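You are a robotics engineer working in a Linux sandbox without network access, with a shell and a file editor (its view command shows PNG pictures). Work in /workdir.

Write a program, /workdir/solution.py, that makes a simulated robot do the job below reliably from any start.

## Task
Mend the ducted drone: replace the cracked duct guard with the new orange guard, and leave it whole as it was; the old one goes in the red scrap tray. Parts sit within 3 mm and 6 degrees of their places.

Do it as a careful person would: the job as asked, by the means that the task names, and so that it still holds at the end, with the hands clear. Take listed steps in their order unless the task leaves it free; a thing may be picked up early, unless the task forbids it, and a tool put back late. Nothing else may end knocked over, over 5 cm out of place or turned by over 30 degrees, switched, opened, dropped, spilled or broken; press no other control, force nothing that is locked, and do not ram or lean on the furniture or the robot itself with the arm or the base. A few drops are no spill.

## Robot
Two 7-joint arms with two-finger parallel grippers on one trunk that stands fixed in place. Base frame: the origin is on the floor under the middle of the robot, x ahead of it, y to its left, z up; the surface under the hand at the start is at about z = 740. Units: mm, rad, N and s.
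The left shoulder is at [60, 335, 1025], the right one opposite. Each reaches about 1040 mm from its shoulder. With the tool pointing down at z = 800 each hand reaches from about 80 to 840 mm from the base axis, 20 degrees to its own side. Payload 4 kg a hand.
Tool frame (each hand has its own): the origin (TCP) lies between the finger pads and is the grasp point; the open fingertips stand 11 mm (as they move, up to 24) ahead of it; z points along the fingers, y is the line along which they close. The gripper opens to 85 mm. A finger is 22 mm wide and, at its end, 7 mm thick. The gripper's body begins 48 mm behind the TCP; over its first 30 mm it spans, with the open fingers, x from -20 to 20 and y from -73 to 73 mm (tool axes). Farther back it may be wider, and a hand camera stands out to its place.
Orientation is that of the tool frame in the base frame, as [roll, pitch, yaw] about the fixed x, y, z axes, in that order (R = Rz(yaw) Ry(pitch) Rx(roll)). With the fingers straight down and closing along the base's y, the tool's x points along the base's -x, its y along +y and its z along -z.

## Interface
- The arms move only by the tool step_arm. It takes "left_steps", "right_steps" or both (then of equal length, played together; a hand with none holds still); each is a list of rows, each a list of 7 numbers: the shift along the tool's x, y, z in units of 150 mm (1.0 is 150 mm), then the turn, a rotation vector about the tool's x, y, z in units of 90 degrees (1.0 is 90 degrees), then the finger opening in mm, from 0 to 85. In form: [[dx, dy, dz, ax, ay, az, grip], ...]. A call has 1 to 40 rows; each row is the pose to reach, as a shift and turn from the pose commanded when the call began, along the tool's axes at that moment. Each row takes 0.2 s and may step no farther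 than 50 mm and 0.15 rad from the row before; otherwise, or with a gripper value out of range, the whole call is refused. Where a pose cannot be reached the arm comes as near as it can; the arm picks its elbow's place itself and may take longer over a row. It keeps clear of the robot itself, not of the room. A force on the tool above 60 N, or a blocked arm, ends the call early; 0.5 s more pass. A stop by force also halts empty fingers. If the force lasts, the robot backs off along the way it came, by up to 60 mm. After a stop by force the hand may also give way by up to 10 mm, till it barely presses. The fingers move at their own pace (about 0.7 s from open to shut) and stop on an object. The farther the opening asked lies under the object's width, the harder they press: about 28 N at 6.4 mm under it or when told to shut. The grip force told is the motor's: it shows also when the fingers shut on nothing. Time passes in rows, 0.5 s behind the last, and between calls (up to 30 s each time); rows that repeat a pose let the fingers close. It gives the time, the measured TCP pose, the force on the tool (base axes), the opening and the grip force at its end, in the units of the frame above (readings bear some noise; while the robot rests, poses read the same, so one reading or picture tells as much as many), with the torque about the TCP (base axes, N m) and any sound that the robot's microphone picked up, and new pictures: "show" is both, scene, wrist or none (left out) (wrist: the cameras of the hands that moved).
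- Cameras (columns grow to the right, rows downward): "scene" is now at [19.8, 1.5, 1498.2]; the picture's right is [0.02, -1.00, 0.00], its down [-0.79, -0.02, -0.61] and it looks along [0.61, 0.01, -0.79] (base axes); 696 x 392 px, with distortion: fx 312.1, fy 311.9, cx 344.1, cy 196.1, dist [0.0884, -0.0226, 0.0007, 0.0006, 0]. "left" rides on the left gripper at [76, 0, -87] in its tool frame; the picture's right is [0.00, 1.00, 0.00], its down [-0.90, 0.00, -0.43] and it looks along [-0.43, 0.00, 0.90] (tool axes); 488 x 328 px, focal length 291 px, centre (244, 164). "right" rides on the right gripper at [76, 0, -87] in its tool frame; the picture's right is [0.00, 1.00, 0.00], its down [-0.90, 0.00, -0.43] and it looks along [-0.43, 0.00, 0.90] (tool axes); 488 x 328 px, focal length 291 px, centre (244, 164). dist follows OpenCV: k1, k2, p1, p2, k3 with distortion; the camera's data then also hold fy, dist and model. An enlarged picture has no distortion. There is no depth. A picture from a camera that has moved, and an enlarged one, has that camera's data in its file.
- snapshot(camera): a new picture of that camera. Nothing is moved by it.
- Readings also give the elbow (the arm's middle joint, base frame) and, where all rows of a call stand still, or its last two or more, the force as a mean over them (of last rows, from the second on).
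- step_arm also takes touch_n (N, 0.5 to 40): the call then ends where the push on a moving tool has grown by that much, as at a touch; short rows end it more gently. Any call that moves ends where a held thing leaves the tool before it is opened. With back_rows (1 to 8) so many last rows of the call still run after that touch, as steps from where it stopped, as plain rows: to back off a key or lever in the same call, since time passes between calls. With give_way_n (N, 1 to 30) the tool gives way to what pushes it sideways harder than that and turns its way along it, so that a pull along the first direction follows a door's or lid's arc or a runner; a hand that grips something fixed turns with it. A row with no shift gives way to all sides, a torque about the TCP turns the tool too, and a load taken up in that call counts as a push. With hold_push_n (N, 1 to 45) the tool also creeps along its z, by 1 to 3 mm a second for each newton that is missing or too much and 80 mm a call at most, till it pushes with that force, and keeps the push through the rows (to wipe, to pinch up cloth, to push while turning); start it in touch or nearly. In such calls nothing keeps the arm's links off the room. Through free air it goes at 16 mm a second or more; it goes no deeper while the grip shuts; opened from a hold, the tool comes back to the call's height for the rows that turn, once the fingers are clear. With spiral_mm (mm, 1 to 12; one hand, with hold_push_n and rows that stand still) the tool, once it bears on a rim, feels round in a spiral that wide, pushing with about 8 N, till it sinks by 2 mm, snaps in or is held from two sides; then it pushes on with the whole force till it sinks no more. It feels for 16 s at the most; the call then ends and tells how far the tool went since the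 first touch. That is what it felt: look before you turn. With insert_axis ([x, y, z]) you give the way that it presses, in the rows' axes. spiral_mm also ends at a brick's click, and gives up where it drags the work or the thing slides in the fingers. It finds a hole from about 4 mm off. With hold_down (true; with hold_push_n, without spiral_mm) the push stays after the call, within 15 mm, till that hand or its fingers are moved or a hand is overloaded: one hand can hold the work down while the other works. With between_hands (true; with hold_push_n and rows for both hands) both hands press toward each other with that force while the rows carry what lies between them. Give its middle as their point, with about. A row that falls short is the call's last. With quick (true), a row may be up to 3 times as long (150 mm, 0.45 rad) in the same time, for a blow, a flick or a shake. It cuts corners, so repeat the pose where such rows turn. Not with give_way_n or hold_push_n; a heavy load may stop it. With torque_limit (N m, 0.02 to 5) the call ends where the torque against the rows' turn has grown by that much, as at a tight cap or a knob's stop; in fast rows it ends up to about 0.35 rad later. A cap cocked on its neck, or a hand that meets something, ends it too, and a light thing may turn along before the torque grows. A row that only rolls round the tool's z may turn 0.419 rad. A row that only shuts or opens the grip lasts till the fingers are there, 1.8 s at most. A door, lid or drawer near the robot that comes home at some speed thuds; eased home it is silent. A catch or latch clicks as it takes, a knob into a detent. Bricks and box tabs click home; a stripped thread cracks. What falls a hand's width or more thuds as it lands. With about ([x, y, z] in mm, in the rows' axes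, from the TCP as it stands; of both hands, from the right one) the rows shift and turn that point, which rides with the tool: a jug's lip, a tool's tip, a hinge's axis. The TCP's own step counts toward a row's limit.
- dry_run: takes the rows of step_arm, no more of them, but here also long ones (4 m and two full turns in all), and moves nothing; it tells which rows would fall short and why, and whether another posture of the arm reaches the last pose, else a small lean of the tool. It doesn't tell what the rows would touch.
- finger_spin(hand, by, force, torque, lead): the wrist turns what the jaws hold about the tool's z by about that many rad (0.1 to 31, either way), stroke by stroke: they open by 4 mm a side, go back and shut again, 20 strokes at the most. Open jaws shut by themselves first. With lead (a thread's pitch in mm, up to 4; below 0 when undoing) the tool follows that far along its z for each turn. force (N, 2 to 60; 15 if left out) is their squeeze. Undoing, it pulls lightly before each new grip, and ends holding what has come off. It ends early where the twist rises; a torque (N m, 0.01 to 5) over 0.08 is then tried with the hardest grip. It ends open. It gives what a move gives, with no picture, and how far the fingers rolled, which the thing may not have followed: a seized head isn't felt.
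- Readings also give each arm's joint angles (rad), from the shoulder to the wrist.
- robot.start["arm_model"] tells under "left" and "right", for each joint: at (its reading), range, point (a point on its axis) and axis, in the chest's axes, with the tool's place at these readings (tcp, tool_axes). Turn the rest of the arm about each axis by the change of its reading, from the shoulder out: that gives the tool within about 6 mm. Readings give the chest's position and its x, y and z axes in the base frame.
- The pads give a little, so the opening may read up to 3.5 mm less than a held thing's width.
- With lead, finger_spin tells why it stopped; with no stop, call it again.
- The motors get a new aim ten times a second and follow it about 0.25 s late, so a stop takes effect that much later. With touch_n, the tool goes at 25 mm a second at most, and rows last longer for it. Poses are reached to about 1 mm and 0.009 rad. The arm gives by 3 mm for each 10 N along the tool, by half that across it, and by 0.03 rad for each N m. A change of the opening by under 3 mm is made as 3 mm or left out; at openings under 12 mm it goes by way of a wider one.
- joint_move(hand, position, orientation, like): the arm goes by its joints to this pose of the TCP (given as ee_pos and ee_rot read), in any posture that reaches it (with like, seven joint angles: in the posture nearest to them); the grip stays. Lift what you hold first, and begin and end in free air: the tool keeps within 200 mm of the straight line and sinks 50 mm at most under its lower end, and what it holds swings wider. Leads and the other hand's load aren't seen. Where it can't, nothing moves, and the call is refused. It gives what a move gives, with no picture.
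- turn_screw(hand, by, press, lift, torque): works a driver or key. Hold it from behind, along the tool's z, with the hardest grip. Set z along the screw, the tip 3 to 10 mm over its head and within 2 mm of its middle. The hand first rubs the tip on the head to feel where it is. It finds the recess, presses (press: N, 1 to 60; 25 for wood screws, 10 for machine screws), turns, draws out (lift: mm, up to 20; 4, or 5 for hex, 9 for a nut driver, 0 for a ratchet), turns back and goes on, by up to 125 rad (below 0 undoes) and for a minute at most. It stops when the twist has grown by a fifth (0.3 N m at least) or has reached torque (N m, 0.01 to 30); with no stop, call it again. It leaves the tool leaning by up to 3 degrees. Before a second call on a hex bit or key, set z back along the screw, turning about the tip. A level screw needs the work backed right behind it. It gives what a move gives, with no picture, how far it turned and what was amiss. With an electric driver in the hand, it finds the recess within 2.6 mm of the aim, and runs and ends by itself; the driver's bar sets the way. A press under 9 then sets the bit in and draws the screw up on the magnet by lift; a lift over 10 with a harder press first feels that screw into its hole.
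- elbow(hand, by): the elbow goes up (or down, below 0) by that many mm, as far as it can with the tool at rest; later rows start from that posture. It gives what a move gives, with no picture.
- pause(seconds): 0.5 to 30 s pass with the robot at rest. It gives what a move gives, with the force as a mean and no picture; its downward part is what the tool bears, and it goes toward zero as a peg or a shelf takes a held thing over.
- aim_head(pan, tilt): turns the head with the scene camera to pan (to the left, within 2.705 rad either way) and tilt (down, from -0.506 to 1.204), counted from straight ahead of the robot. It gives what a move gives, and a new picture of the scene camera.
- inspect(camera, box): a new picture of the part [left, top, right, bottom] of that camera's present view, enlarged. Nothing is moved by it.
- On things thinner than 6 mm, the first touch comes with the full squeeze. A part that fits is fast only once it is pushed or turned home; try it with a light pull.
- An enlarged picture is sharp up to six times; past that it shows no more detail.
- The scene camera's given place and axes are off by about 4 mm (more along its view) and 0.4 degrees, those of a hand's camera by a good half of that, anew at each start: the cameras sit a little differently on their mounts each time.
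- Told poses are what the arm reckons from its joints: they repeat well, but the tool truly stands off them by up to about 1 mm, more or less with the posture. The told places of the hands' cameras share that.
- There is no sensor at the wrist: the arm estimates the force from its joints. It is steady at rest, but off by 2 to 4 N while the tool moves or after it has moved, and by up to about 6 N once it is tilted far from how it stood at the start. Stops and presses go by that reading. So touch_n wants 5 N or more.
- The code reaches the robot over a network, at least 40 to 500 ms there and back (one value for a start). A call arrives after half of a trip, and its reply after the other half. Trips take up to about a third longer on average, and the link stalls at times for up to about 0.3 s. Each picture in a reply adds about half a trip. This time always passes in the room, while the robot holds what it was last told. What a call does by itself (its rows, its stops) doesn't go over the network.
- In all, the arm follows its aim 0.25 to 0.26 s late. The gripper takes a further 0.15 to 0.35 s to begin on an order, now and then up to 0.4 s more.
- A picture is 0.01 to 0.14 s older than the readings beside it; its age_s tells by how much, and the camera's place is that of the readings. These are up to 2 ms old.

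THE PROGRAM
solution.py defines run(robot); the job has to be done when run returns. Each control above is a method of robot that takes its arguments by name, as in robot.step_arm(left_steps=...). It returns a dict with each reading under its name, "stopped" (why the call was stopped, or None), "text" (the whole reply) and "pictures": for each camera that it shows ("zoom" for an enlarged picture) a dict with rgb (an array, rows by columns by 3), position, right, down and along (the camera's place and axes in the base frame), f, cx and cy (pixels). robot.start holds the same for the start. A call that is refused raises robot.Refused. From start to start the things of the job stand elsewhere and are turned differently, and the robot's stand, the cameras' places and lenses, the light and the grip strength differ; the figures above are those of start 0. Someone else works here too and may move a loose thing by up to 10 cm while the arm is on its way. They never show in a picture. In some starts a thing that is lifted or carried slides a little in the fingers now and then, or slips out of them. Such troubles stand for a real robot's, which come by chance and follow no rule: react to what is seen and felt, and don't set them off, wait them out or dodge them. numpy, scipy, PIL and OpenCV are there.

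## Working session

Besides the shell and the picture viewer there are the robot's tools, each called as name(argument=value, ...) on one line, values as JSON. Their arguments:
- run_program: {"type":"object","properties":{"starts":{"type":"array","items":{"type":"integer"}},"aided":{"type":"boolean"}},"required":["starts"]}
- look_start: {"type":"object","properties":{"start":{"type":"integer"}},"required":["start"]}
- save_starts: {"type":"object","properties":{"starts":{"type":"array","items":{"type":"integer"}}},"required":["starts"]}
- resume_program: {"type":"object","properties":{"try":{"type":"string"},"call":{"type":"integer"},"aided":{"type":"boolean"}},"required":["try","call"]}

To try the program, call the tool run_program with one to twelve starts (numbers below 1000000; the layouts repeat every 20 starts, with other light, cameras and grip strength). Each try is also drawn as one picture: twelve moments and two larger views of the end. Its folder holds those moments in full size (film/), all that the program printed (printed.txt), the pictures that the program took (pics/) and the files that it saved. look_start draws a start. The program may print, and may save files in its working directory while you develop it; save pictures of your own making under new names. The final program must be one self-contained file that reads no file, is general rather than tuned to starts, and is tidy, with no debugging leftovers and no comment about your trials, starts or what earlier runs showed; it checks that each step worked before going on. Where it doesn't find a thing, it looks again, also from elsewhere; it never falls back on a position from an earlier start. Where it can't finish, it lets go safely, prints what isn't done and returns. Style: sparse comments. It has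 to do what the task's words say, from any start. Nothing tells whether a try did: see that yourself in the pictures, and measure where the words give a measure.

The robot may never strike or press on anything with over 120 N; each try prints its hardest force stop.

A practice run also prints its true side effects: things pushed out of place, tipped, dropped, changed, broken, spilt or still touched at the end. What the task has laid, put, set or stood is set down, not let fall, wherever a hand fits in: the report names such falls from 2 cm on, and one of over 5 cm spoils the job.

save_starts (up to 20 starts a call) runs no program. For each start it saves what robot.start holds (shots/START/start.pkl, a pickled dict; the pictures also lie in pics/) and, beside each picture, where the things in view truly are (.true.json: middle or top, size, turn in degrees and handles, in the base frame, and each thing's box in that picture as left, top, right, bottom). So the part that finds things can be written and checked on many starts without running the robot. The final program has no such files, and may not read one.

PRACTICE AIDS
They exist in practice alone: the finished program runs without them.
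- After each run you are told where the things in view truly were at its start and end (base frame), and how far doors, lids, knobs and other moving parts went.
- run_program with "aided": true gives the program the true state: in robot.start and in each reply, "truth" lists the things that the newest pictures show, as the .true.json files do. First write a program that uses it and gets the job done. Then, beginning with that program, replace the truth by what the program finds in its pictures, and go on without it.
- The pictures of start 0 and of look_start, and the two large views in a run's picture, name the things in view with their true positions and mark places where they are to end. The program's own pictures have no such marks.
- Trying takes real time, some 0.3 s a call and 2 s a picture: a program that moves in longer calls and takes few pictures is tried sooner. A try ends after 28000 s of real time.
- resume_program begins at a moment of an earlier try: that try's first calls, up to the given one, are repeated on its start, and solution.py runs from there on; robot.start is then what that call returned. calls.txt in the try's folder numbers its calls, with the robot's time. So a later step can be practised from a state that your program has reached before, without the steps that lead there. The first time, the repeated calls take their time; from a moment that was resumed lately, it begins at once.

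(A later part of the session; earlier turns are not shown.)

```bash
cd /workdir; ls runs/011_start0 | head -20; cut -c1-230 runs/011_start0/printed.txt | head -190
```

```text
calls.txt
film
film.png
m001.jpg
m002.jpg
m003.jpg
m004.jpg
m005.jpg
m006.jpg
m007.jpg
m008.jpg
m009.jpg
m010.jpg
m011.jpg
m012.jpg
m013.jpg
m014.jpg
m015.jpg
m016.jpg
m017.jpg
#1 t=1.9 elbow l rows=0 p=[436.2, 145.2, 1045.8] F=[-1.4, -0.1, -1.7] op=85.3 gf=0.1 el=[169.0, 293.0, 1430.0] j7=2.658  left hand out of reach, approached as far as the arm can: row 1
#2 t=4.7 step_ l rows=7 p=[400.0, 379.5, 1000.1] F=[-0.3, 0.4, -2.4] op=85.3 gf=0.1 el=[113.0, 410.0, 1435.0] j7=3.06 
#3 t=7.0 step_ l rows=5 p=[400.1, 379.6, 1000.0] F=[-0.1, 0.4, -2.4] op=50.4 gf=0.0 el=[113.0, 410.0, 1435.0] j7=3.06 
   m1 @4 fingers+0 q=0.97 [401.64, 381.91, 1003.68, -179.97, 179.97] step=[-1.55, 2.32, -3.68, 0.0, -0.0, -0.0]  (0.1s)
#5 t=9.5 elbow r rows=0 p=[485.5, -244.3, 1046.9] F=[0.9, 0.3, 0.1] op=85.3 gf=0.0 el=[202.0, -367.0, 1419.0] j7=2.752  right hand out of reach, approached as far as the arm can: row 1
#6 t=11.4 step_ r rows=5 p=[399.4, -380.5, 1000.3] F=[0.0, -1.3, -0.4] op=85.3 gf=0.1 el=[111.0, -410.0, 1435.0] j7=3.063 
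#7 t=13.7 step_ r rows=5 p=[399.5, -380.2, 1000.2] F=[0.4, -1.3, -0.3] op=50.4 gf=0.0 el=[112.0, -410.0, 1435.0] j7=3.061 
   m2 @8 fingers+0 q=0.95 [396.7, -381.41, 1001.37, 179.97, 179.88] step=[2.8, -1.21, -1.18, 0.0, -0.0, -0.0]  (0.1s)
== search drone
   m3 @10 drone+1 q=0.51 [574.13, -8.83, 781.3, -0.0, 0.02] step=[-45.87, -8.83, 0.3, 0.0, -0.02, -0.0]  (1.5s)
== search scrap tray
   m4 @11 scrap tray+0 q=0.99 [575.73, -255.84, 754.07, -0.56, 1.3] step=[-44.27, -5.84, 6.07, -0.8, 1.03, -0.56] TRUE [575.0, -260.0] z=748.0 yaw=-90.0 tilt=0 (1.0s)
== search orange guard
   m5 @12 orange guard+0 q=0.73 [668.06, 228.3, 749.18, -30.94, 0.27] step=[108.06, -21.7, 1.18, 0.14, -0.23, -30.94] TRUE [664.0, 227.0] z=748.0 yaw=-121.0 tilt=0 (1.2s)
#14 t=23.5 step_ r rows=11 p=[574.5, -8.8, 905.2] F=[0.2, -0.3, -0.6] op=85.3 gf=0.1 el=[382.0, -247.0, 1283.0] j7=2.267 
   m6 @15 drone+1 q=0.57 [569.97, -9.82, 781.18, 0.14, 0.1] step=[-4.17, -0.99, 0.18, 0.09, -0.03, 0.14] TRUE [570.0, -10.0] z=748.0 yaw=-90.0 tilt=0 (0.2s)
   m7 @15 drone+0 q=0.27 [569.89, -9.75, 781.17, 0.1, 0.12] step=[-0.07, 0.07, -0.01, -0.02, -0.06, -0.04] TRUE [570.0, -10.0] z=748.0 yaw=-90.0 tilt=0 (0.1s)
   m8 @16 canopy+0 q=0.85 [569.87, -9.76, 801.96, 0.2, 0.12] step=[-0.09, 0.09, 0.68, -0.01, 0.11, 0.06] TRUE [570.0, -10.0] z=801.0 yaw=-90.0 tilt=0 (0.4s)
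   m9 @16 green propeller+0 q=0.00 [525.07, -54.95, 795.09, 0.14, 0.1] step=[0.0, 0.0, 0.0, 0.0, 0.0, 0.0] TRUE [525.0, 28.0] z=795.0 yaw=-90.0 tilt=0 (0.2s)
   m10 @16 white propeller+0 q=0.84 [525.0, -54.68, 795.72, 30.1, 0.1] step=[-0.07, 0.27, 0.63, -0.0, -0.01, 29.96] TRUE [525.0, -62.0] z=795.0 yaw=-90.0 tilt=0 (0.2s)
   m11 @16 green propeller+0 q=0.86 [524.87, 35.19, 795.25, 30.13, 0.1] step=[0.03, 0.15, 0.01, 0.01, 0.04, 29.98] TRUE [525.0, 28.0] z=795.0 yaw=-90.0 tilt=0 (0.2s)
   m12 @16 white propeller+0 q=0.36 [524.92, 35.21, 795.18, 5.42, 0.14] step=[0.08, 0.17, -0.06, 0.02, -0.06, 5.28] TRUE [615.0, 28.0] z=795.0 yaw=-90.0 tilt=0 (0.2s)
   m13 @16 green propeller+0 q=0.78 [615.08, -54.61, 795.25, 30.34, 0.12] step=[0.01, 0.12, 0.12, 0.01, -0.03, 30.2] TRUE [615.0, -62.0] z=795.0 yaw=-90.0 tilt=0 (0.2s)
   m14 @16 white propeller+0 q=0.33 [615.21, -54.55, 795.15, -2.76, 0.11] step=[0.14, 0.18, 0.02, 0.0, -0.03, -2.9] TRUE [615.0, 28.0] z=795.0 yaw=-90.0 tilt=0 (0.2s)
   m15 @16 green propeller+0 q=0.00 [614.85, 35.27, 795.28, 0.14, 0.1] step=[0.0, 0.0, 0.0, 0.0, 0.0, 0.0] TRUE [525.0, 28.0] z=795.0 yaw=-90.0 tilt=0 (0.3s)
   m16 @16 white propeller+0 q=0.73 [614.59, 35.36, 795.72, 30.0, 0.19] step=[-0.25, 0.09, 0.44, 0.04, -0.1, 29.86] TRUE [615.0, 28.0] z=795.0 yaw=-90.0 tilt=0 (0.3s)
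== pick right canopy
#17 t=28.4 step_ r rows=1 p=[570.1, -10.5, 871.4] F=[-0.4, -0.8, 0.0] op=50.0 gf=0.1 el=[388.0, -249.0, 1276.0] j7=2.239 
   m17 @18 drone+6 q=0.75 [569.72, -9.73, 781.19, 0.12, 0.06] step=[-0.25, 0.09, 0.01, 0.06, -0.01, -0.02] TRUE [570.0, -10.0] z=748.0 yaw=-90.0 tilt=0 (0.3s)
   m18 @18 canopy+0 q=0.78 [569.65, -9.76, 801.83, 0.28, 0.1] step=[-0.07, -0.01, 0.53, 0.03, 0.05, 0.09] TRUE [570.0, -10.0] z=801.0 yaw=-90.0 tilt=0 (0.1s)
#19 t=30.3 step_ r rows=2 p=[569.4, -10.3, 856.1] F=[-0.1, -1.7, 0.0] op=50.0 gf=0.1 el=[392.0, -248.0, 1271.0] j7=2.229 
#20 t=32.1 step_ r rows=6 p=[569.9, -10.5, 835.0] F=[0.2, -1.8, -0.7] op=50.0 gf=0.1 el=[397.0, -246.0, 1262.0] j7=2.22 
#21 t=33.1 step_ r rows=1 p=[569.9, -10.4, 835.1] F=[0.2, -1.7, -0.7] op=50.0 gf=0.1 el=[397.0, -246.0, 1262.0] j7=2.22 
#22 t=34.0 step_ r rows=1 p=[570.0, -10.4, 835.2] F=[0.0, -1.8, -0.6] op=50.4 gf=0.1 el=[397.0, -246.0, 1262.0] j7=2.227 
#23 t=35.0 step_ r rows=1 p=[569.9, -9.3, 835.2] F=[0.1, -2.0, -0.9] op=50.4 gf=0.0 el=[397.0, -246.0, 1262.0] j7=2.227 
#24 t=35.8 step_ r rows=1 p=[569.7, -9.4, 834.2] F=[0.5, -1.3, -0.8] op=50.4 gf=0.1 el=[398.0, -245.0, 1260.0] j7=2.225 
#25 t=38.3 step_ r rows=6 p=[570.1, -9.6, 834.9] F=[0.8, -2.2, 0.7] op=29.9 gf=27.6 el=[398.0, -245.0, 1261.0] j7=2.225 
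== pull_off right canopy
#26 t=41.2 step_ r rows=11 p=[569.5, -10.0, 842.5] F=[1.1, -1.1, 0.2] op=29.9 gf=27.7 el=[396.0, -246.0, 1264.0] j7=2.229  heard: pop
#27 t=42.4 step_ r rows=2 p=[569.5, -10.0, 849.4] F=[0.7, -1.2, 0.3] op=29.9 gf=27.3 el=[394.0, -247.0, 1267.0] j7=2.232 
== park right canopy
#28 t=45.9 step_ r rows=14 p=[389.1, -8.3, 798.4] F=[0.0, 0.0, 0.5] op=29.9 gf=27.8 el=[339.0, -231.0, 1324.0] j7=1.827 
   m19 @29 canopy+0 q=0.84 [389.59, -8.58, 763.82, -0.45, 0.62] step=[-1.16, -0.22, 1.5, -0.2, 0.18, 0.32] TRUE [389.0, -8.0] z=765.0 yaw=-90.0 tilt=0 (0.1s)
== set_down right 
#30 t=47.6 step_ r rows=2 p=[388.1, -8.3, 778.2] F=[-0.4, 0.9, 0.9] op=29.9 gf=27.9 el=[344.0, -219.0, 1314.0] j7=1.796 
#31 t=49.1 step_ r rows=4 p=[388.2, -7.9, 774.3] F=[-1.2, 0.8, 0.6] op=29.9 gf=27.5 el=[346.0, -217.0, 1312.0] j7=1.791 
== let_go right
#32 t=51.2 step_ r rows=5 p=[388.3, -7.9, 774.3] F=[-1.1, 0.7, 0.8] op=50.0 gf=0.0 el=[346.0, -217.0, 1312.0] j7=1.791 
#33 t=52.7 step_ r rows=4 p=[388.5, -8.1, 810.0] F=[-0.7, -0.2, 0.7] op=50.0 gf=0.1 el=[333.0, -233.0, 1330.0] j7=1.831 
   m20 @34 canopy+0 q=0.83 [388.49, -8.25, 739.55, 0.46, 0.28] step=[-0.51, 0.28, -0.18, -0.28, -0.04, 0.5] TRUE [388.0, -8.0] z=740.0 yaw=-90.0 tilt=0 (0.2s)
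== pick right white propeller
#35 t=55.2 step_ r rows=6 p=[525.0, -54.4, 852.9] F=[0.6, -1.1, -1.3] op=25.9 gf=0.1 el=[371.0, -288.0, 1306.0] j7=2.189 
   m21 @36 drone+5 q=0.75 [569.93, -9.55, 781.17, 0.15, 0.11] step=[0.22, 0.18, -0.02, 0.1, 0.06, 0.03] TRUE [570.0, -10.0] z=748.0 yaw=-90.0 tilt=0 (0.2s)
   m22 @36 white propeller+0 q=0.82 [524.84, -54.69, 795.66, 30.12, 0.2] step=[-0.19, 0.12, 0.52, 0.08, -0.08, 0.01] TRUE [525.0, -62.0] z=795.0 yaw=-90.0 tilt=0 (0.1s)
#37 t=56.9 step_ r rows=1 p=[524.5, -54.4, 839.0] F=[0.2, -1.1, -1.1] op=25.9 gf=0.1 el=[375.0, -285.0, 1301.0] j7=2.173 
#38 t=58.2 step_ r rows=3 p=[524.7, -54.2, 828.0] F=[0.8, -0.7, -0.9] op=25.9 gf=0.1 el=[378.0, -284.0, 1296.0] j7=2.164 
#39 t=59.1 step_ r rows=1 p=[524.8, -54.3, 828.4] F=[0.9, -0.7, -0.9] op=25.9 gf=0.0 el=[378.0, -284.0, 1296.0] j7=2.164 
#40 t=61.4 step_ r rows=6 p=[524.5, -54.6, 827.4] F=[0.5, -2.2, -1.0] op=11.9 gf=28.0 el=[379.0, -284.0, 1296.0] j7=2.164 
== pull_off right white propeller
#41 t=64.3 step_ r rows=11 p=[524.5, -54.1, 834.3] F=[0.5, -1.2, -1.2] op=11.9 gf=28.2 el=[376.0, -285.0, 1299.0] j7=2.169  heard: pop
#42 t=65.4 step_ r rows=2 p=[524.4, -54.2, 841.8] F=[0.6, -1.3, -1.8] op=11.9 gf=27.8 el=[373.0, -286.0, 1302.0] j7=2.175 
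== park right white propeller
#43 t=69.1 step_ r rows=14 p=[388.6, 61.7, 796.8] F=[0.3, -0.1, 0.3] op=11.9 gf=27.3 el=[343.0, -183.0, 1299.0] j7=1.78 
   m23 @44 white propeller+0 q=0.70 [389.11, 61.62, 765.17, 30.28, 0.14] step=[-0.16, 0.02, -0.1, 0.07, 0.0, -0.16] TRUE [389.0, 55.0] z=765.0 yaw=-90.0 tilt=0 (0.1s)
== set_down right 
#45 t=70.6 step_ r rows=2 p=[388.4, 62.1, 775.9] F=[0.7, -0.2, 0.5] op=11.9 gf=28.1 el=[349.0, -175.0, 1289.0] j7=1.752 
#46 t=71.5 step_ r rows=1 p=[388.6, 60.8, 775.7] F=[0.7, -0.4, 0.5] op=11.9 gf=27.5 el=[349.0, -174.0, 1288.0] j7=1.763 
#47 t=72.4 step_ r rows=1 p=[388.8, 61.7, 775.6] F=[0.5, -0.5, 0.1] op=11.9 gf=28.2 el=[349.0, -175.0, 1289.0] j7=1.754 
#48 t=74.1 step_ r rows=5 p=[388.2, 61.6, 772.2] F=[0.1, -0.9, 2.3] op=11.9 gf=27.5 el=[350.0, -174.0, 1287.0] j7=1.751 
== let_go right
#49 t=76.4 step_ r rows=5 p=[388.7, 61.6, 771.2] F=[-0.2, -0.5, 0.2] op=26.3 gf=0.1 el=[350.0, -174.0, 1287.0] j7=1.751 
#50 t=77.9 step_ r rows=3 p=[388.8, 61.4, 797.1] F=[0.5, 0.7, -1.3] op=26.3 gf=0.0 el=[343.0, -184.0, 1300.0] j7=1.772 
   m24 @51 white propeller+0 q=0.88 [388.75, 61.82, 740.13, 29.65, 0.17] step=[0.13, 0.27, -0.44, 0.16, -0.06, -0.17] TRUE [389.0, 55.0] z=740.0 yaw=-90.0 tilt=0 (0.2s)
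== pick right green propeller
#52 t=80.5 step_ r rows=7 p=[525.0, 34.8, 852.7] F=[-0.3, 0.1, -2.1] op=26.3 gf=0.2 el=[380.0, -221.0, 1275.0] j7=2.108 
   m25 @53 drone+4 q=0.73 [570.37, -9.78, 781.21, 0.11, 0.18] step=[0.44, -0.23, 0.04, 0.16, 0.08, -0.04] TRUE [570.0, -10.0] z=748.0 yaw=-90.0 tilt=0 (0.2s)
   m26 @53 green propeller+0 q=0.83 [525.36, 35.08, 795.45, 30.22, 0.23] step=[0.04, -0.04, 0.06, 0.02, -0.1, 0.12] TRUE [525.0, 29.0] z=795.0 yaw=-90.0 tilt=0 (0.1s)
#54 t=82.1 step_ r rows=1 p=[525.4, 35.2, 839.0] F=[0.4, -0.2, -0.3] op=26.3 gf=0.1 el=[383.0, -219.0, 1270.0] j7=2.105 
#55 t=83.4 step_ r rows=3 p=[525.4, 34.2, 827.0] F=[0.9, -0.9, 0.5] op=26.3 gf=0.0 el=[387.0, -217.0, 1265.0] j7=2.098 
#56 t=84.3 step_ r rows=1 p=[525.4, 34.3, 827.4] F=[0.9, -1.0, 0.5] op=26.3 gf=0.0 el=[386.0, -218.0, 1265.0] j7=2.098 
#57 t=85.2 step_ r rows=1 p=[525.2, 35.4, 827.6] F=[0.8, -1.1, 0.2] op=26.3 gf=0.0 el=[386.0, -217.0, 1265.0] j7=2.098 
#58 t=87.7 step_ r rows=6 p=[525.2, 35.3, 827.5] F=[0.7, -1.2, 0.3] op=11.9 gf=27.5 el=[387.0, -217.0, 1265.0] j7=2.098 
== pull_off right green propeller
#59 t=90.7 step_ r rows=11 p=[525.2, 35.2, 834.8] F=[0.6, -1.7, -1.1] op=11.9 gf=28.3 el=[384.0, -218.0, 1268.0] j7=2.101  heard: pop
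#60 t=91.8 step_ r rows=2 p=[525.0, 35.3, 841.5] F=[0.5, -0.6, -1.0] op=11.9 gf=27.6 el=[383.0, -219.0, 1271.0] j7=2.105 
== park right green propeller
#61 t=95.9 step_ r rows=17 p=[367.4, -187.7, 796.8] F=[1.9, -0.5, 0.9] op=11.9 gf=27.6 el=[301.0, -346.0, 1370.0] j7=2.0 
   m27 @62 green propeller+0 q=0.77 [367.53, -188.05, 764.57, 29.67, 0.65] step=[-0.14, 0.02, 0.18, 0.38, 0.48, 0.02] TRUE [367.0, -195.0] z=765.0 yaw=-90.0 tilt=0 (0.1s)
== set_down right 
#63 t=97.5 step_ r rows=2 p=[367.4, -188.4, 776.0] F=[1.2, -1.0, 0.5] op=11.9 gf=27.2 el=[314.0, -333.0, 1360.0] j7=1.936 
#64 t=98.4 step_ r rows=1 p=[369.2, -188.2, 776.6] F=[1.1, -0.2, 1.0] op=11.9 gf=27.4 el=[314.0, -335.0, 1360.0] j7=1.946 
#65 t=99.9 step_ r rows=4 p=[369.4, -188.6, 772.2] F=[1.8, -0.5, 1.3] op=11.9 gf=27.7 el=[318.0, -332.0, 1358.0] j7=1.936 
== let_go right
#66 t=102.0 step_ r rows=5 p=[369.4, -188.6, 772.2] F=[1.5, -0.4, 0.6] op=26.3 gf=0.0 el=[318.0, -332.0, 1358.0] j7=1.936 
#67 t=103.3 step_ r rows=3 p=[369.1, -188.4, 798.2] F=[0.7, -0.5, -0.7] op=26.3 gf=0.1 el=[297.0, -344.0, 1372.0] j7=2.021 
   m28 @68 green propeller+0 q=0.83 [369.43, -188.55, 739.55, 30.14, 0.02] step=[-0.21, 0.43, -0.43, 0.01, 0.02, -0.05] TRUE [369.0, -195.0] z=740.0 yaw=-90.0 tilt=0 (0.2s)
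== pick right green propeller
#69 t=106.8 step_ r rows=11 p=[615.2, -53.6, 853.5] F=[1.3, 0.0, 0.3] op=26.3 gf=0.0 el=[409.0, -273.0, 1253.0] j7=2.356 
   m29 @70 drone+3 q=0.74 [570.05, -9.97, 781.25, 0.06, 0.13] step=[-0.32, -0.19, 0.04, 0.02, -0.13, -0.06] TRUE [570.0, -10.0] z=748.0 yaw=-90.0 tilt=0 (0.3s)
   m30 @70 green propeller+0 q=0.80 [615.19, -54.93, 795.31, 30.13, 0.18] step=[0.11, -0.06, -0.02, 0.11, -0.05, -0.13] TRUE [615.0, -61.0] z=795.0 yaw=-90.0 tilt=0 (0.1s)
#71 t=108.4 step_ r rows=1 p=[614.9, -54.2, 839.4] F=[0.8, -0.8, 1.2] op=26.3 gf=0.1 el=[411.0, -273.0, 1249.0] j7=2.346 
#72 t=109.3 step_ r rows=1 p=[615.9, -55.3, 838.3] F=[1.5, -0.3, 1.1] op=26.3 gf=0.1 el=[412.0, -271.0, 1248.0] j7=2.337 
#73 t=110.2 step_ r rows=1 p=[614.9, -55.2, 838.3] F=[1.6, -0.3, 1.0] op=26.3 gf=0.1 el=[411.0, -271.0, 1249.0] j7=2.335 
#74 t=111.2 step_ r rows=1 p=[615.1, -54.0, 838.5] F=[1.8, -0.6, 1.1] op=26.3 gf=0.1 el=[411.0, -271.0, 1249.0] j7=2.335 
#75 t=112.0 step_ r rows=1 p=[615.1, -55.4, 838.1] F=[1.9, -0.9, 1.2] op=26.3 gf=0.0 el=[412.0, -272.0, 1249.0] j7=2.344 
#76 t=113.0 step_ r rows=1 p=[615.8, -54.7, 839.1] F=[1.7, -0.9, 0.7] op=26.3 gf=0.0 el=[411.0, -274.0, 1249.0] j7=2.346 
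#77 t=113.9 step_ r rows=1 p=[615.3, -55.0, 838.6] F=[1.4, -1.1, -0.1] op=26.3 gf=0.0 el=[413.0, -273.0, 1247.0] j7=2.346 
#78 t=114.8 step_ r rows=1 p=[615.1, -54.7, 838.7] F=[1.3, -0.3, 0.0] op=26.3 gf=0.1 el=[411.0, -271.0, 1249.0] j7=2.344 
#79 t=115.7 step_ r rows=1 p=[615.1, -54.7, 838.7] F=[1.3, -0.3, -0.1] op=26.3 gf=0.1 el=[412.0, -271.0, 1249.0] j7=2.344 
#80 t=117.2 step_ r rows=3 p=[615.2, -55.4, 827.6] F=[0.3, 0.2, 0.9] op=26.3 gf=0.0 el=[414.0, -273.0, 1244.0] j7=2.335 
#81 t=118.1 step_ r rows=1 p=[615.2, -55.2, 827.8] F=[0.2, 0.2, 1.0] op=26.3 gf=0.1 el=[414.0, -272.0, 1245.0] j7=2.335 
#82 t=120.4 step_ r rows=6 p=[615.2, -54.8, 827.9] F=[0.3, 1.4, 0.9] op=11.9 gf=27.1 el=[414.0, -273.0, 1245.0] j7=2.335 
== pull_off right green propeller
#83 t=123.3 step_ r rows=11 p=[615.0, -55.1, 834.1] F=[0.0, -0.4, 0.2] op=11.9 gf=28.3 el=[413.0, -273.0, 1247.0] j7=2.339  heard: pop
#84 t=124.4 step_ r rows=2 p=[614.9, -55.2, 841.6] F=[0.6, -0.3, -0.4] op=11.9 gf=27.8 el=[411.0, -273.0, 1251.0] j7=2.342 
== park right green propeller
#85 t=128.7 step_ r rows=18 p=[388.6, 141.9, 797.5] F=[0.6, -0.6, -0.4] op=11.9 gf=27.6 el=[340.0, -127.0, 1265.0] j7=1.77 
   m31 @86 green propeller+0 q=0.83 [388.59, 141.1, 764.24, 30.1, 1.16] step=[-0.28, -0.61, 0.68, 0.03, 1.28, 0.04] TRUE [388.0, 135.0] z=764.0 yaw=-90.0 tilt=1 (0.1s)
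== set_down right 
#87 t=130.4 step_ r rows=2 p=[388.3, 142.1, 777.7] F=[1.2, -0.7, 0.7] op=11.9 gf=27.5 el=[340.0, -119.0, 1258.0] j7=1.74 
#88 t=131.9 step_ r rows=4 p=[388.8, 142.6, 772.6] F=[0.9, -0.1, 1.5] op=11.9 gf=27.5 el=[341.0, -118.0, 1255.0] j7=1.738 
== let_go right
#89 t=133.8 step_ r rows=5 p=[388.7, 142.6, 772.6] F=[0.9, -0.4, 0.5] op=26.3 gf=0.0 el=[341.0, -118.0, 1255.0] j7=1.738 
#90 t=135.1 step_ r rows=3 p=[388.7, 142.3, 799.0] F=[0.9, 0.1, -0.7] op=26.3 gf=0.2 el=[336.0, -126.0, 1268.0] j7=1.752 
   m32 @91 green propeller+0 q=0.87 [389.16, 142.39, 739.48, 30.07, 0.08] step=[0.03, 0.59, 0.14, 0.06, -0.05, -0.03] TRUE [389.0, 135.0] z=740.0 yaw=-90.0 tilt=0 (0.2s)
== pick right white propeller
#92 t=138.5 step_ r rows=10 p=[614.4, 35.3, 853.8] F=[0.3, -1.1, 0.9] op=26.3 gf=0.0 el=[410.0, -196.0, 1217.0] j7=2.316 
   m33 @93 drone+2 q=0.74 [570.11, -9.92, 780.77, 0.14, 0.22] step=[0.05, 0.05, -0.48, 0.22, -0.04, 0.08] TRUE [570.0, -10.0] z=748.0 yaw=-90.0 tilt=0 (0.2s)
   m34 @93 white propeller+0 q=0.77 [614.82, 35.15, 795.44, 30.06, 0.23] step=[-0.14, 0.09, 0.47, -0.04, -0.04, 0.06] TRUE [615.0, 28.0] z=795.0 yaw=-90.0 tilt=0 (0.1s)
#94 t=140.1 step_ r rows=1 p=[615.2, 35.2, 839.2] F=[1.9, -0.8, 0.1] op=26.3 gf=0.1 el=[412.0, -196.0, 1212.0] j7=2.307 
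#95 t=141.4 step_ r rows=3 p=[614.9, 35.4, 827.4] F=[1.6, -1.3, 0.1] op=26.3 gf=0.2 el=[415.0, -196.0, 1207.0] j7=2.302 
#96 t=142.3 step_ r rows=1 p=[615.0, 35.4, 828.0] F=[1.6, -1.2, 0.3] op=26.3 gf=0.1 el=[414.0, -196.0, 1208.0] j7=2.302 
#97 t=144.8 step_ r rows=6 p=[614.9, 35.2, 828.0] F=[1.4, -1.9, 0.2] op=11.9 gf=28.3 el=[414.0, -196.0, 1208.0] j7=2.302 
== pull_off right white propeller
#98 t=147.8 step_ r rows=11 p=[614.9, 35.1, 835.1] F=[0.3, -1.3, -0.8] op=11.9 gf=27.7 el=[413.0, -196.0, 1211.0] j7=2.306  heard: pop
#99 t=148.9 step_ r rows=2 p=[615.0, 35.1, 842.1] F=[0.3, -0.9, -1.0] op=11.9 gf=27.5 el=[412.0, -196.0, 1213.0] j7=2.309 
== park right white propeller
#100 t=153.2 step_ r rows=18 p=[318.3, 1.5, 797.5] F=[1.1, -0.9, -0.2] op=11.9 gf=27.3 el=[306.0, -206.0, 1343.0] j7=1.656 
   m35 @101 white propeller+0 q=0.79 [318.33, 0.56, 765.03, 30.23, 0.59] step=[-0.26, -0.81, -0.09, 0.35, 0.67, -0.17] TRUE [318.0, -6.0] z=764.0 yaw=-90.0 tilt=1 (0.1s)
== set_down right 
#102 t=154.7 step_ r rows=2 p=[318.6, 2.2, 776.4] F=[0.9, 0.0, 0.5] op=11.9 gf=27.4 el=[311.0, -191.0, 1333.0] j7=1.606 
#103 t=156.3 step_ r rows=4 p=[318.7, 2.3, 772.7] F=[1.0, -0.6, 2.0] op=11.9 gf=27.2 el=[312.0, -189.0, 1331.0] j7=1.6 
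== let_go right
#104 t=158.4 step_ r rows=5 p=[318.7, 2.3, 771.6] F=[1.2, -0.3, -0.1] op=26.3 gf=0.0 el=[312.0, -188.0, 1330.0] j7=1.599 
#105 t=159.7 step_ r rows=3 p=[319.0, 1.8, 797.6] F=[1.3, -0.3, -0.6] op=26.3 gf=0.0 el=[304.0, -204.0, 1344.0] j7=1.635 
   m36 @106 white propeller+0 q=0.89 [318.84, 2.14, 739.97, 29.64, 0.17] step=[0.24, 0.8, -0.26, 0.16, -0.06, -0.12] TRUE [319.0, -5.0] z=740.0 yaw=-90.0 tilt=0 (0.2s)
== pick right cracked guard
#107 t=162.8 step_ r rows=9 p=[525.9, -10.2, 847.0] F=[1.4, -1.3, -0.5] op=38.5 gf=0.1 el=[378.0, -254.0, 1290.0] j7=2.143 
   m37 @108 drone+1 q=0.74 [570.13, -9.79, 781.16, 0.07, 0.12] step=[0.03, 0.13, 0.4, 0.09, -0.09, -0.08] TRUE [570.0, -10.0] z=748.0 yaw=-90.0 tilt=0 (0.2s)
   m38 @108 cracked guard+0 q=0.76 [570.15, -9.76, 781.17, 0.09, 0.18] step=[0.02, 0.03, 0.01, 0.03, -0.05, 0.02] TRUE [570.0, -10.0] z=781.0 yaw=-90.0 tilt=0 (0.1s)
#109 t=164.4 step_ r rows=1 p=[525.4, -9.6, 831.9] F=[0.5, -0.6, -0.2] op=38.5 gf=0.0 el=[382.0, -250.0, 1284.0] j7=2.131 
#110 t=166.2 step_ r rows=5 p=[525.1, -9.8, 812.6] F=[0.5, -0.1, -0.4] op=38.5 gf=0.0 el=[388.0, -247.0, 1275.0] j7=2.119 
#111 t=167.1 step_ r rows=1 p=[525.2, -9.7, 813.1] F=[0.4, -0.1, -0.4] op=38.5 gf=0.0 el=[388.0, -247.0, 1276.0] j7=2.119 
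#112 t=169.4 step_ r rows=6 p=[525.2, -9.7, 813.1] F=[0.3, -0.2, -0.4] op=25.2 gf=27.5 el=[388.0, -247.0, 1276.0] j7=2.119 
== pull_off right cracked guard
#113 t=172.3 step_ r rows=11 p=[524.9, -9.8, 819.9] F=[0.6, -0.6, -1.0] op=25.2 gf=27.2 el=[385.0, -249.0, 1279.0] j7=2.122 
#114 t=173.8 step_ r rows=4 p=[525.1, -9.9, 834.2] F=[0.4, -1.1, -0.4] op=25.2 gf=28.0 el=[381.0, -251.0, 1285.0] j7=2.133 
== scrap right cracked guard
#115 t=177.3 step_ r rows=14 p=[530.6, -255.5, 839.7] F=[0.2, -1.3, -0.4] op=25.2 gf=27.9 el=[334.0, -418.0, 1332.0] j7=2.466 
   m39 @116 cracked guard+0 q=0.73 [575.01, -256.19, 807.8, -0.25, 0.09] step=[0.49, -0.36, -0.11, 0.04, 0.05, -0.24] TRUE [575.0, -256.0] z=807.0 yaw=-90.0 tilt=0 (0.1s)
   m40 @116 scrap tray+0 q=0.92 [576.97, -259.88, 748.51, 0.17, 0.18] step=[1.28, -4.02, 0.51, 0.04, -0.18, 0.73] TRUE [575.0, -260.0] z=748.0 yaw=-90.0 tilt=0 (0.2s)
== set_down right 
#117 t=179.4 step_ r rows=4 p=[532.0, -259.9, 787.5] F=[0.0, -1.8, 0.5] op=25.2 gf=26.9 el=[360.0, -418.0, 1307.0] j7=2.428 
#118 t=180.9 step_ r rows=4 p=[532.8, -259.7, 783.9] F=[-0.4, -2.2, 2.2] op=25.2 gf=27.9 el=[362.0, -417.0, 1305.0] j7=2.423 
== let_go right
#119 t=183.0 step_ r rows=5 p=[532.8, -259.8, 783.9] F=[0.3, -2.3, 1.0] op=38.2 gf=0.1 el=[362.0, -417.0, 1305.0] j7=2.423 
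#120 t=184.4 step_ r rows=3 p=[532.1, -259.8, 817.9] F=[1.3, -0.9, 0.4] op=38.2 gf=0.1 el=[344.0, -420.0, 1322.0] j7=2.456 
   m41 @121 cracked guard+0 q=0.76 [577.34, -259.95, 751.97, 0.24, 0.08] step=[0.09, 0.2, -0.07, 0.07, -0.05, 0.14] TRUE [577.0, -260.0] z=752.0 yaw=-90.0 tilt=0 (0.2s)
#122 t=187.8 step_ r rows=10 p=[398.7, -380.3, 999.6] F=[0.0, -1.6, -1.8] op=38.2 gf=0.1 el=[113.0, -431.0, 1430.0] j7=2.988 
#123 t=189.1 elbow r rows=0 p=[399.4, -380.2, 999.5] F=[-0.2, -1.6, -1.7] op=38.2 gf=0.2 el=[112.0, -411.0, 1434.0] j7=3.058  right hand out of reach, approached as far as the arm can: row 1
== pick left orange guard
#124 t=192.2 step_ l rows=11 p=[645.0, 188.9, 813.5] F=[-0.1, 4.0, -3.8] op=38.5 gf=0.0 el=[400.0, 318.0, 1272.0] j7=1.646 
   m42 @125 orange guard+0 q=0.80 [663.05, 227.31, 747.41, 59.17, 0.16] step=[-3.42, 3.79, -0.59, -0.02, -0.16, 0.11] TRUE [664.0, 227.0] z=748.0 yaw=-121.0 tilt=0 (0.2s)
#126 t=193.8 step_ l rows=2 p=[639.8, 188.4, 798.5] F=[-0.5, 2.0, -3.0] op=38.5 gf=0.1 el=[403.0, 318.0, 1269.0] j7=1.634 
#127 t=195.6 step_ l rows=5 p=[639.3, 188.4, 779.3] F=[-1.1, 2.0, -1.5] op=38.5 gf=0.1 el=[409.0, 316.0, 1260.0] j7=1.627 
#128 t=196.5 step_ l rows=1 p=[639.5, 188.3, 779.5] F=[-1.1, 2.0, -1.5] op=38.5 gf=0.1 el=[409.0, 317.0, 1260.0] j7=1.627 
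#129 t=197.4 step_ l rows=1 p=[640.7, 188.5, 778.5] F=[-0.3, 0.2, -2.4] op=38.5 gf=0.1 el=[410.0, 316.0, 1259.0] j7=1.627 
#130 t=198.3 step_ l rows=1 p=[639.4, 188.4, 779.7] F=[-0.3, 1.2, -3.4] op=38.5 gf=0.2 el=[409.0, 317.0, 1260.0] j7=1.627 
#131 t=199.2 step_ l rows=1 p=[640.5, 188.7, 778.5] F=[-1.0, 2.5, -2.7] op=38.5 gf=0.1 el=[410.0, 316.0, 1259.0] j7=1.628 
#132 t=200.1 step_ l rows=1 p=[639.6, 188.6, 779.4] F=[-1.0, 2.1, -3.4] op=38.5 gf=0.0 el=[409.0, 317.0, 1260.0] j7=1.627 
#133 t=202.4 step_ l rows=6 p=[639.7, 188.7, 779.6] F=[-1.4, 4.1, -4.3] op=25.6 gf=28.1 el=[409.0, 317.0, 1260.0] j7=1.627 
== fit left orange guard
#134 t=206.5 step_ l rows=16 p=[525.0, -9.8, 838.2] F=[-0.5, 1.7, -2.9] op=25.6 gf=28.2 el=[378.0, 232.0, 1283.0] j7=2.145 
   m43 @135 orange guard+0 q=0.70 [570.73, -9.71, 806.12, -0.12, 0.07] step=[-0.74, 0.44, -0.25, -0.1, -0.12, 0.22] TRUE [571.0, -10.0] z=806.0 yaw=180.0 tilt=0 (0.1s)
   m44 @135 drone+0 q=0.55 [570.63, -9.47, 779.8, 0.15, 0.07] step=[0.5, 0.32, -1.36, 0.07, -0.0, 0.08] TRUE [570.0, -10.0] z=748.0 yaw=-90.0 tilt=0 (0.1s)
#136 t=208.2 step_ l rows=1 p=[524.8, -10.0, 827.4] F=[0.8, 1.1, -2.1] op=25.6 gf=27.8 el=[381.0, 230.0, 1278.0] j7=2.131 
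#137 t=211.7 step_ l rows=14 p=[524.6, -10.1, 814.7] F=[-0.5, 2.3, -2.8] op=25.6 gf=28.0 el=[384.0, 228.0, 1273.0] j7=2.124 
   m45 @138 orange guard+0 q=0.65 [570.23, -10.05, 782.0, 0.32, 0.45] step=[0.0, -0.34, 0.27, 0.09, 0.44, 0.13] TRUE [570.0, -10.0] z=782.0 yaw=-180.0 tilt=0 (0.1s)
#139 t=213.9 step_ l rows=5 p=[524.6, -10.3, 812.5] F=[-1.6, 0.1, -0.5] op=25.6 gf=27.7 el=[385.0, 228.0, 1272.0] j7=2.121 
#140 t=214.8 step_ l rows=1 p=[524.5, -10.1, 812.5] F=[-2.7, 0.5, -0.4] op=25.6 gf=27.9 el=[385.0, 228.0, 1272.0] j7=2.121 
```

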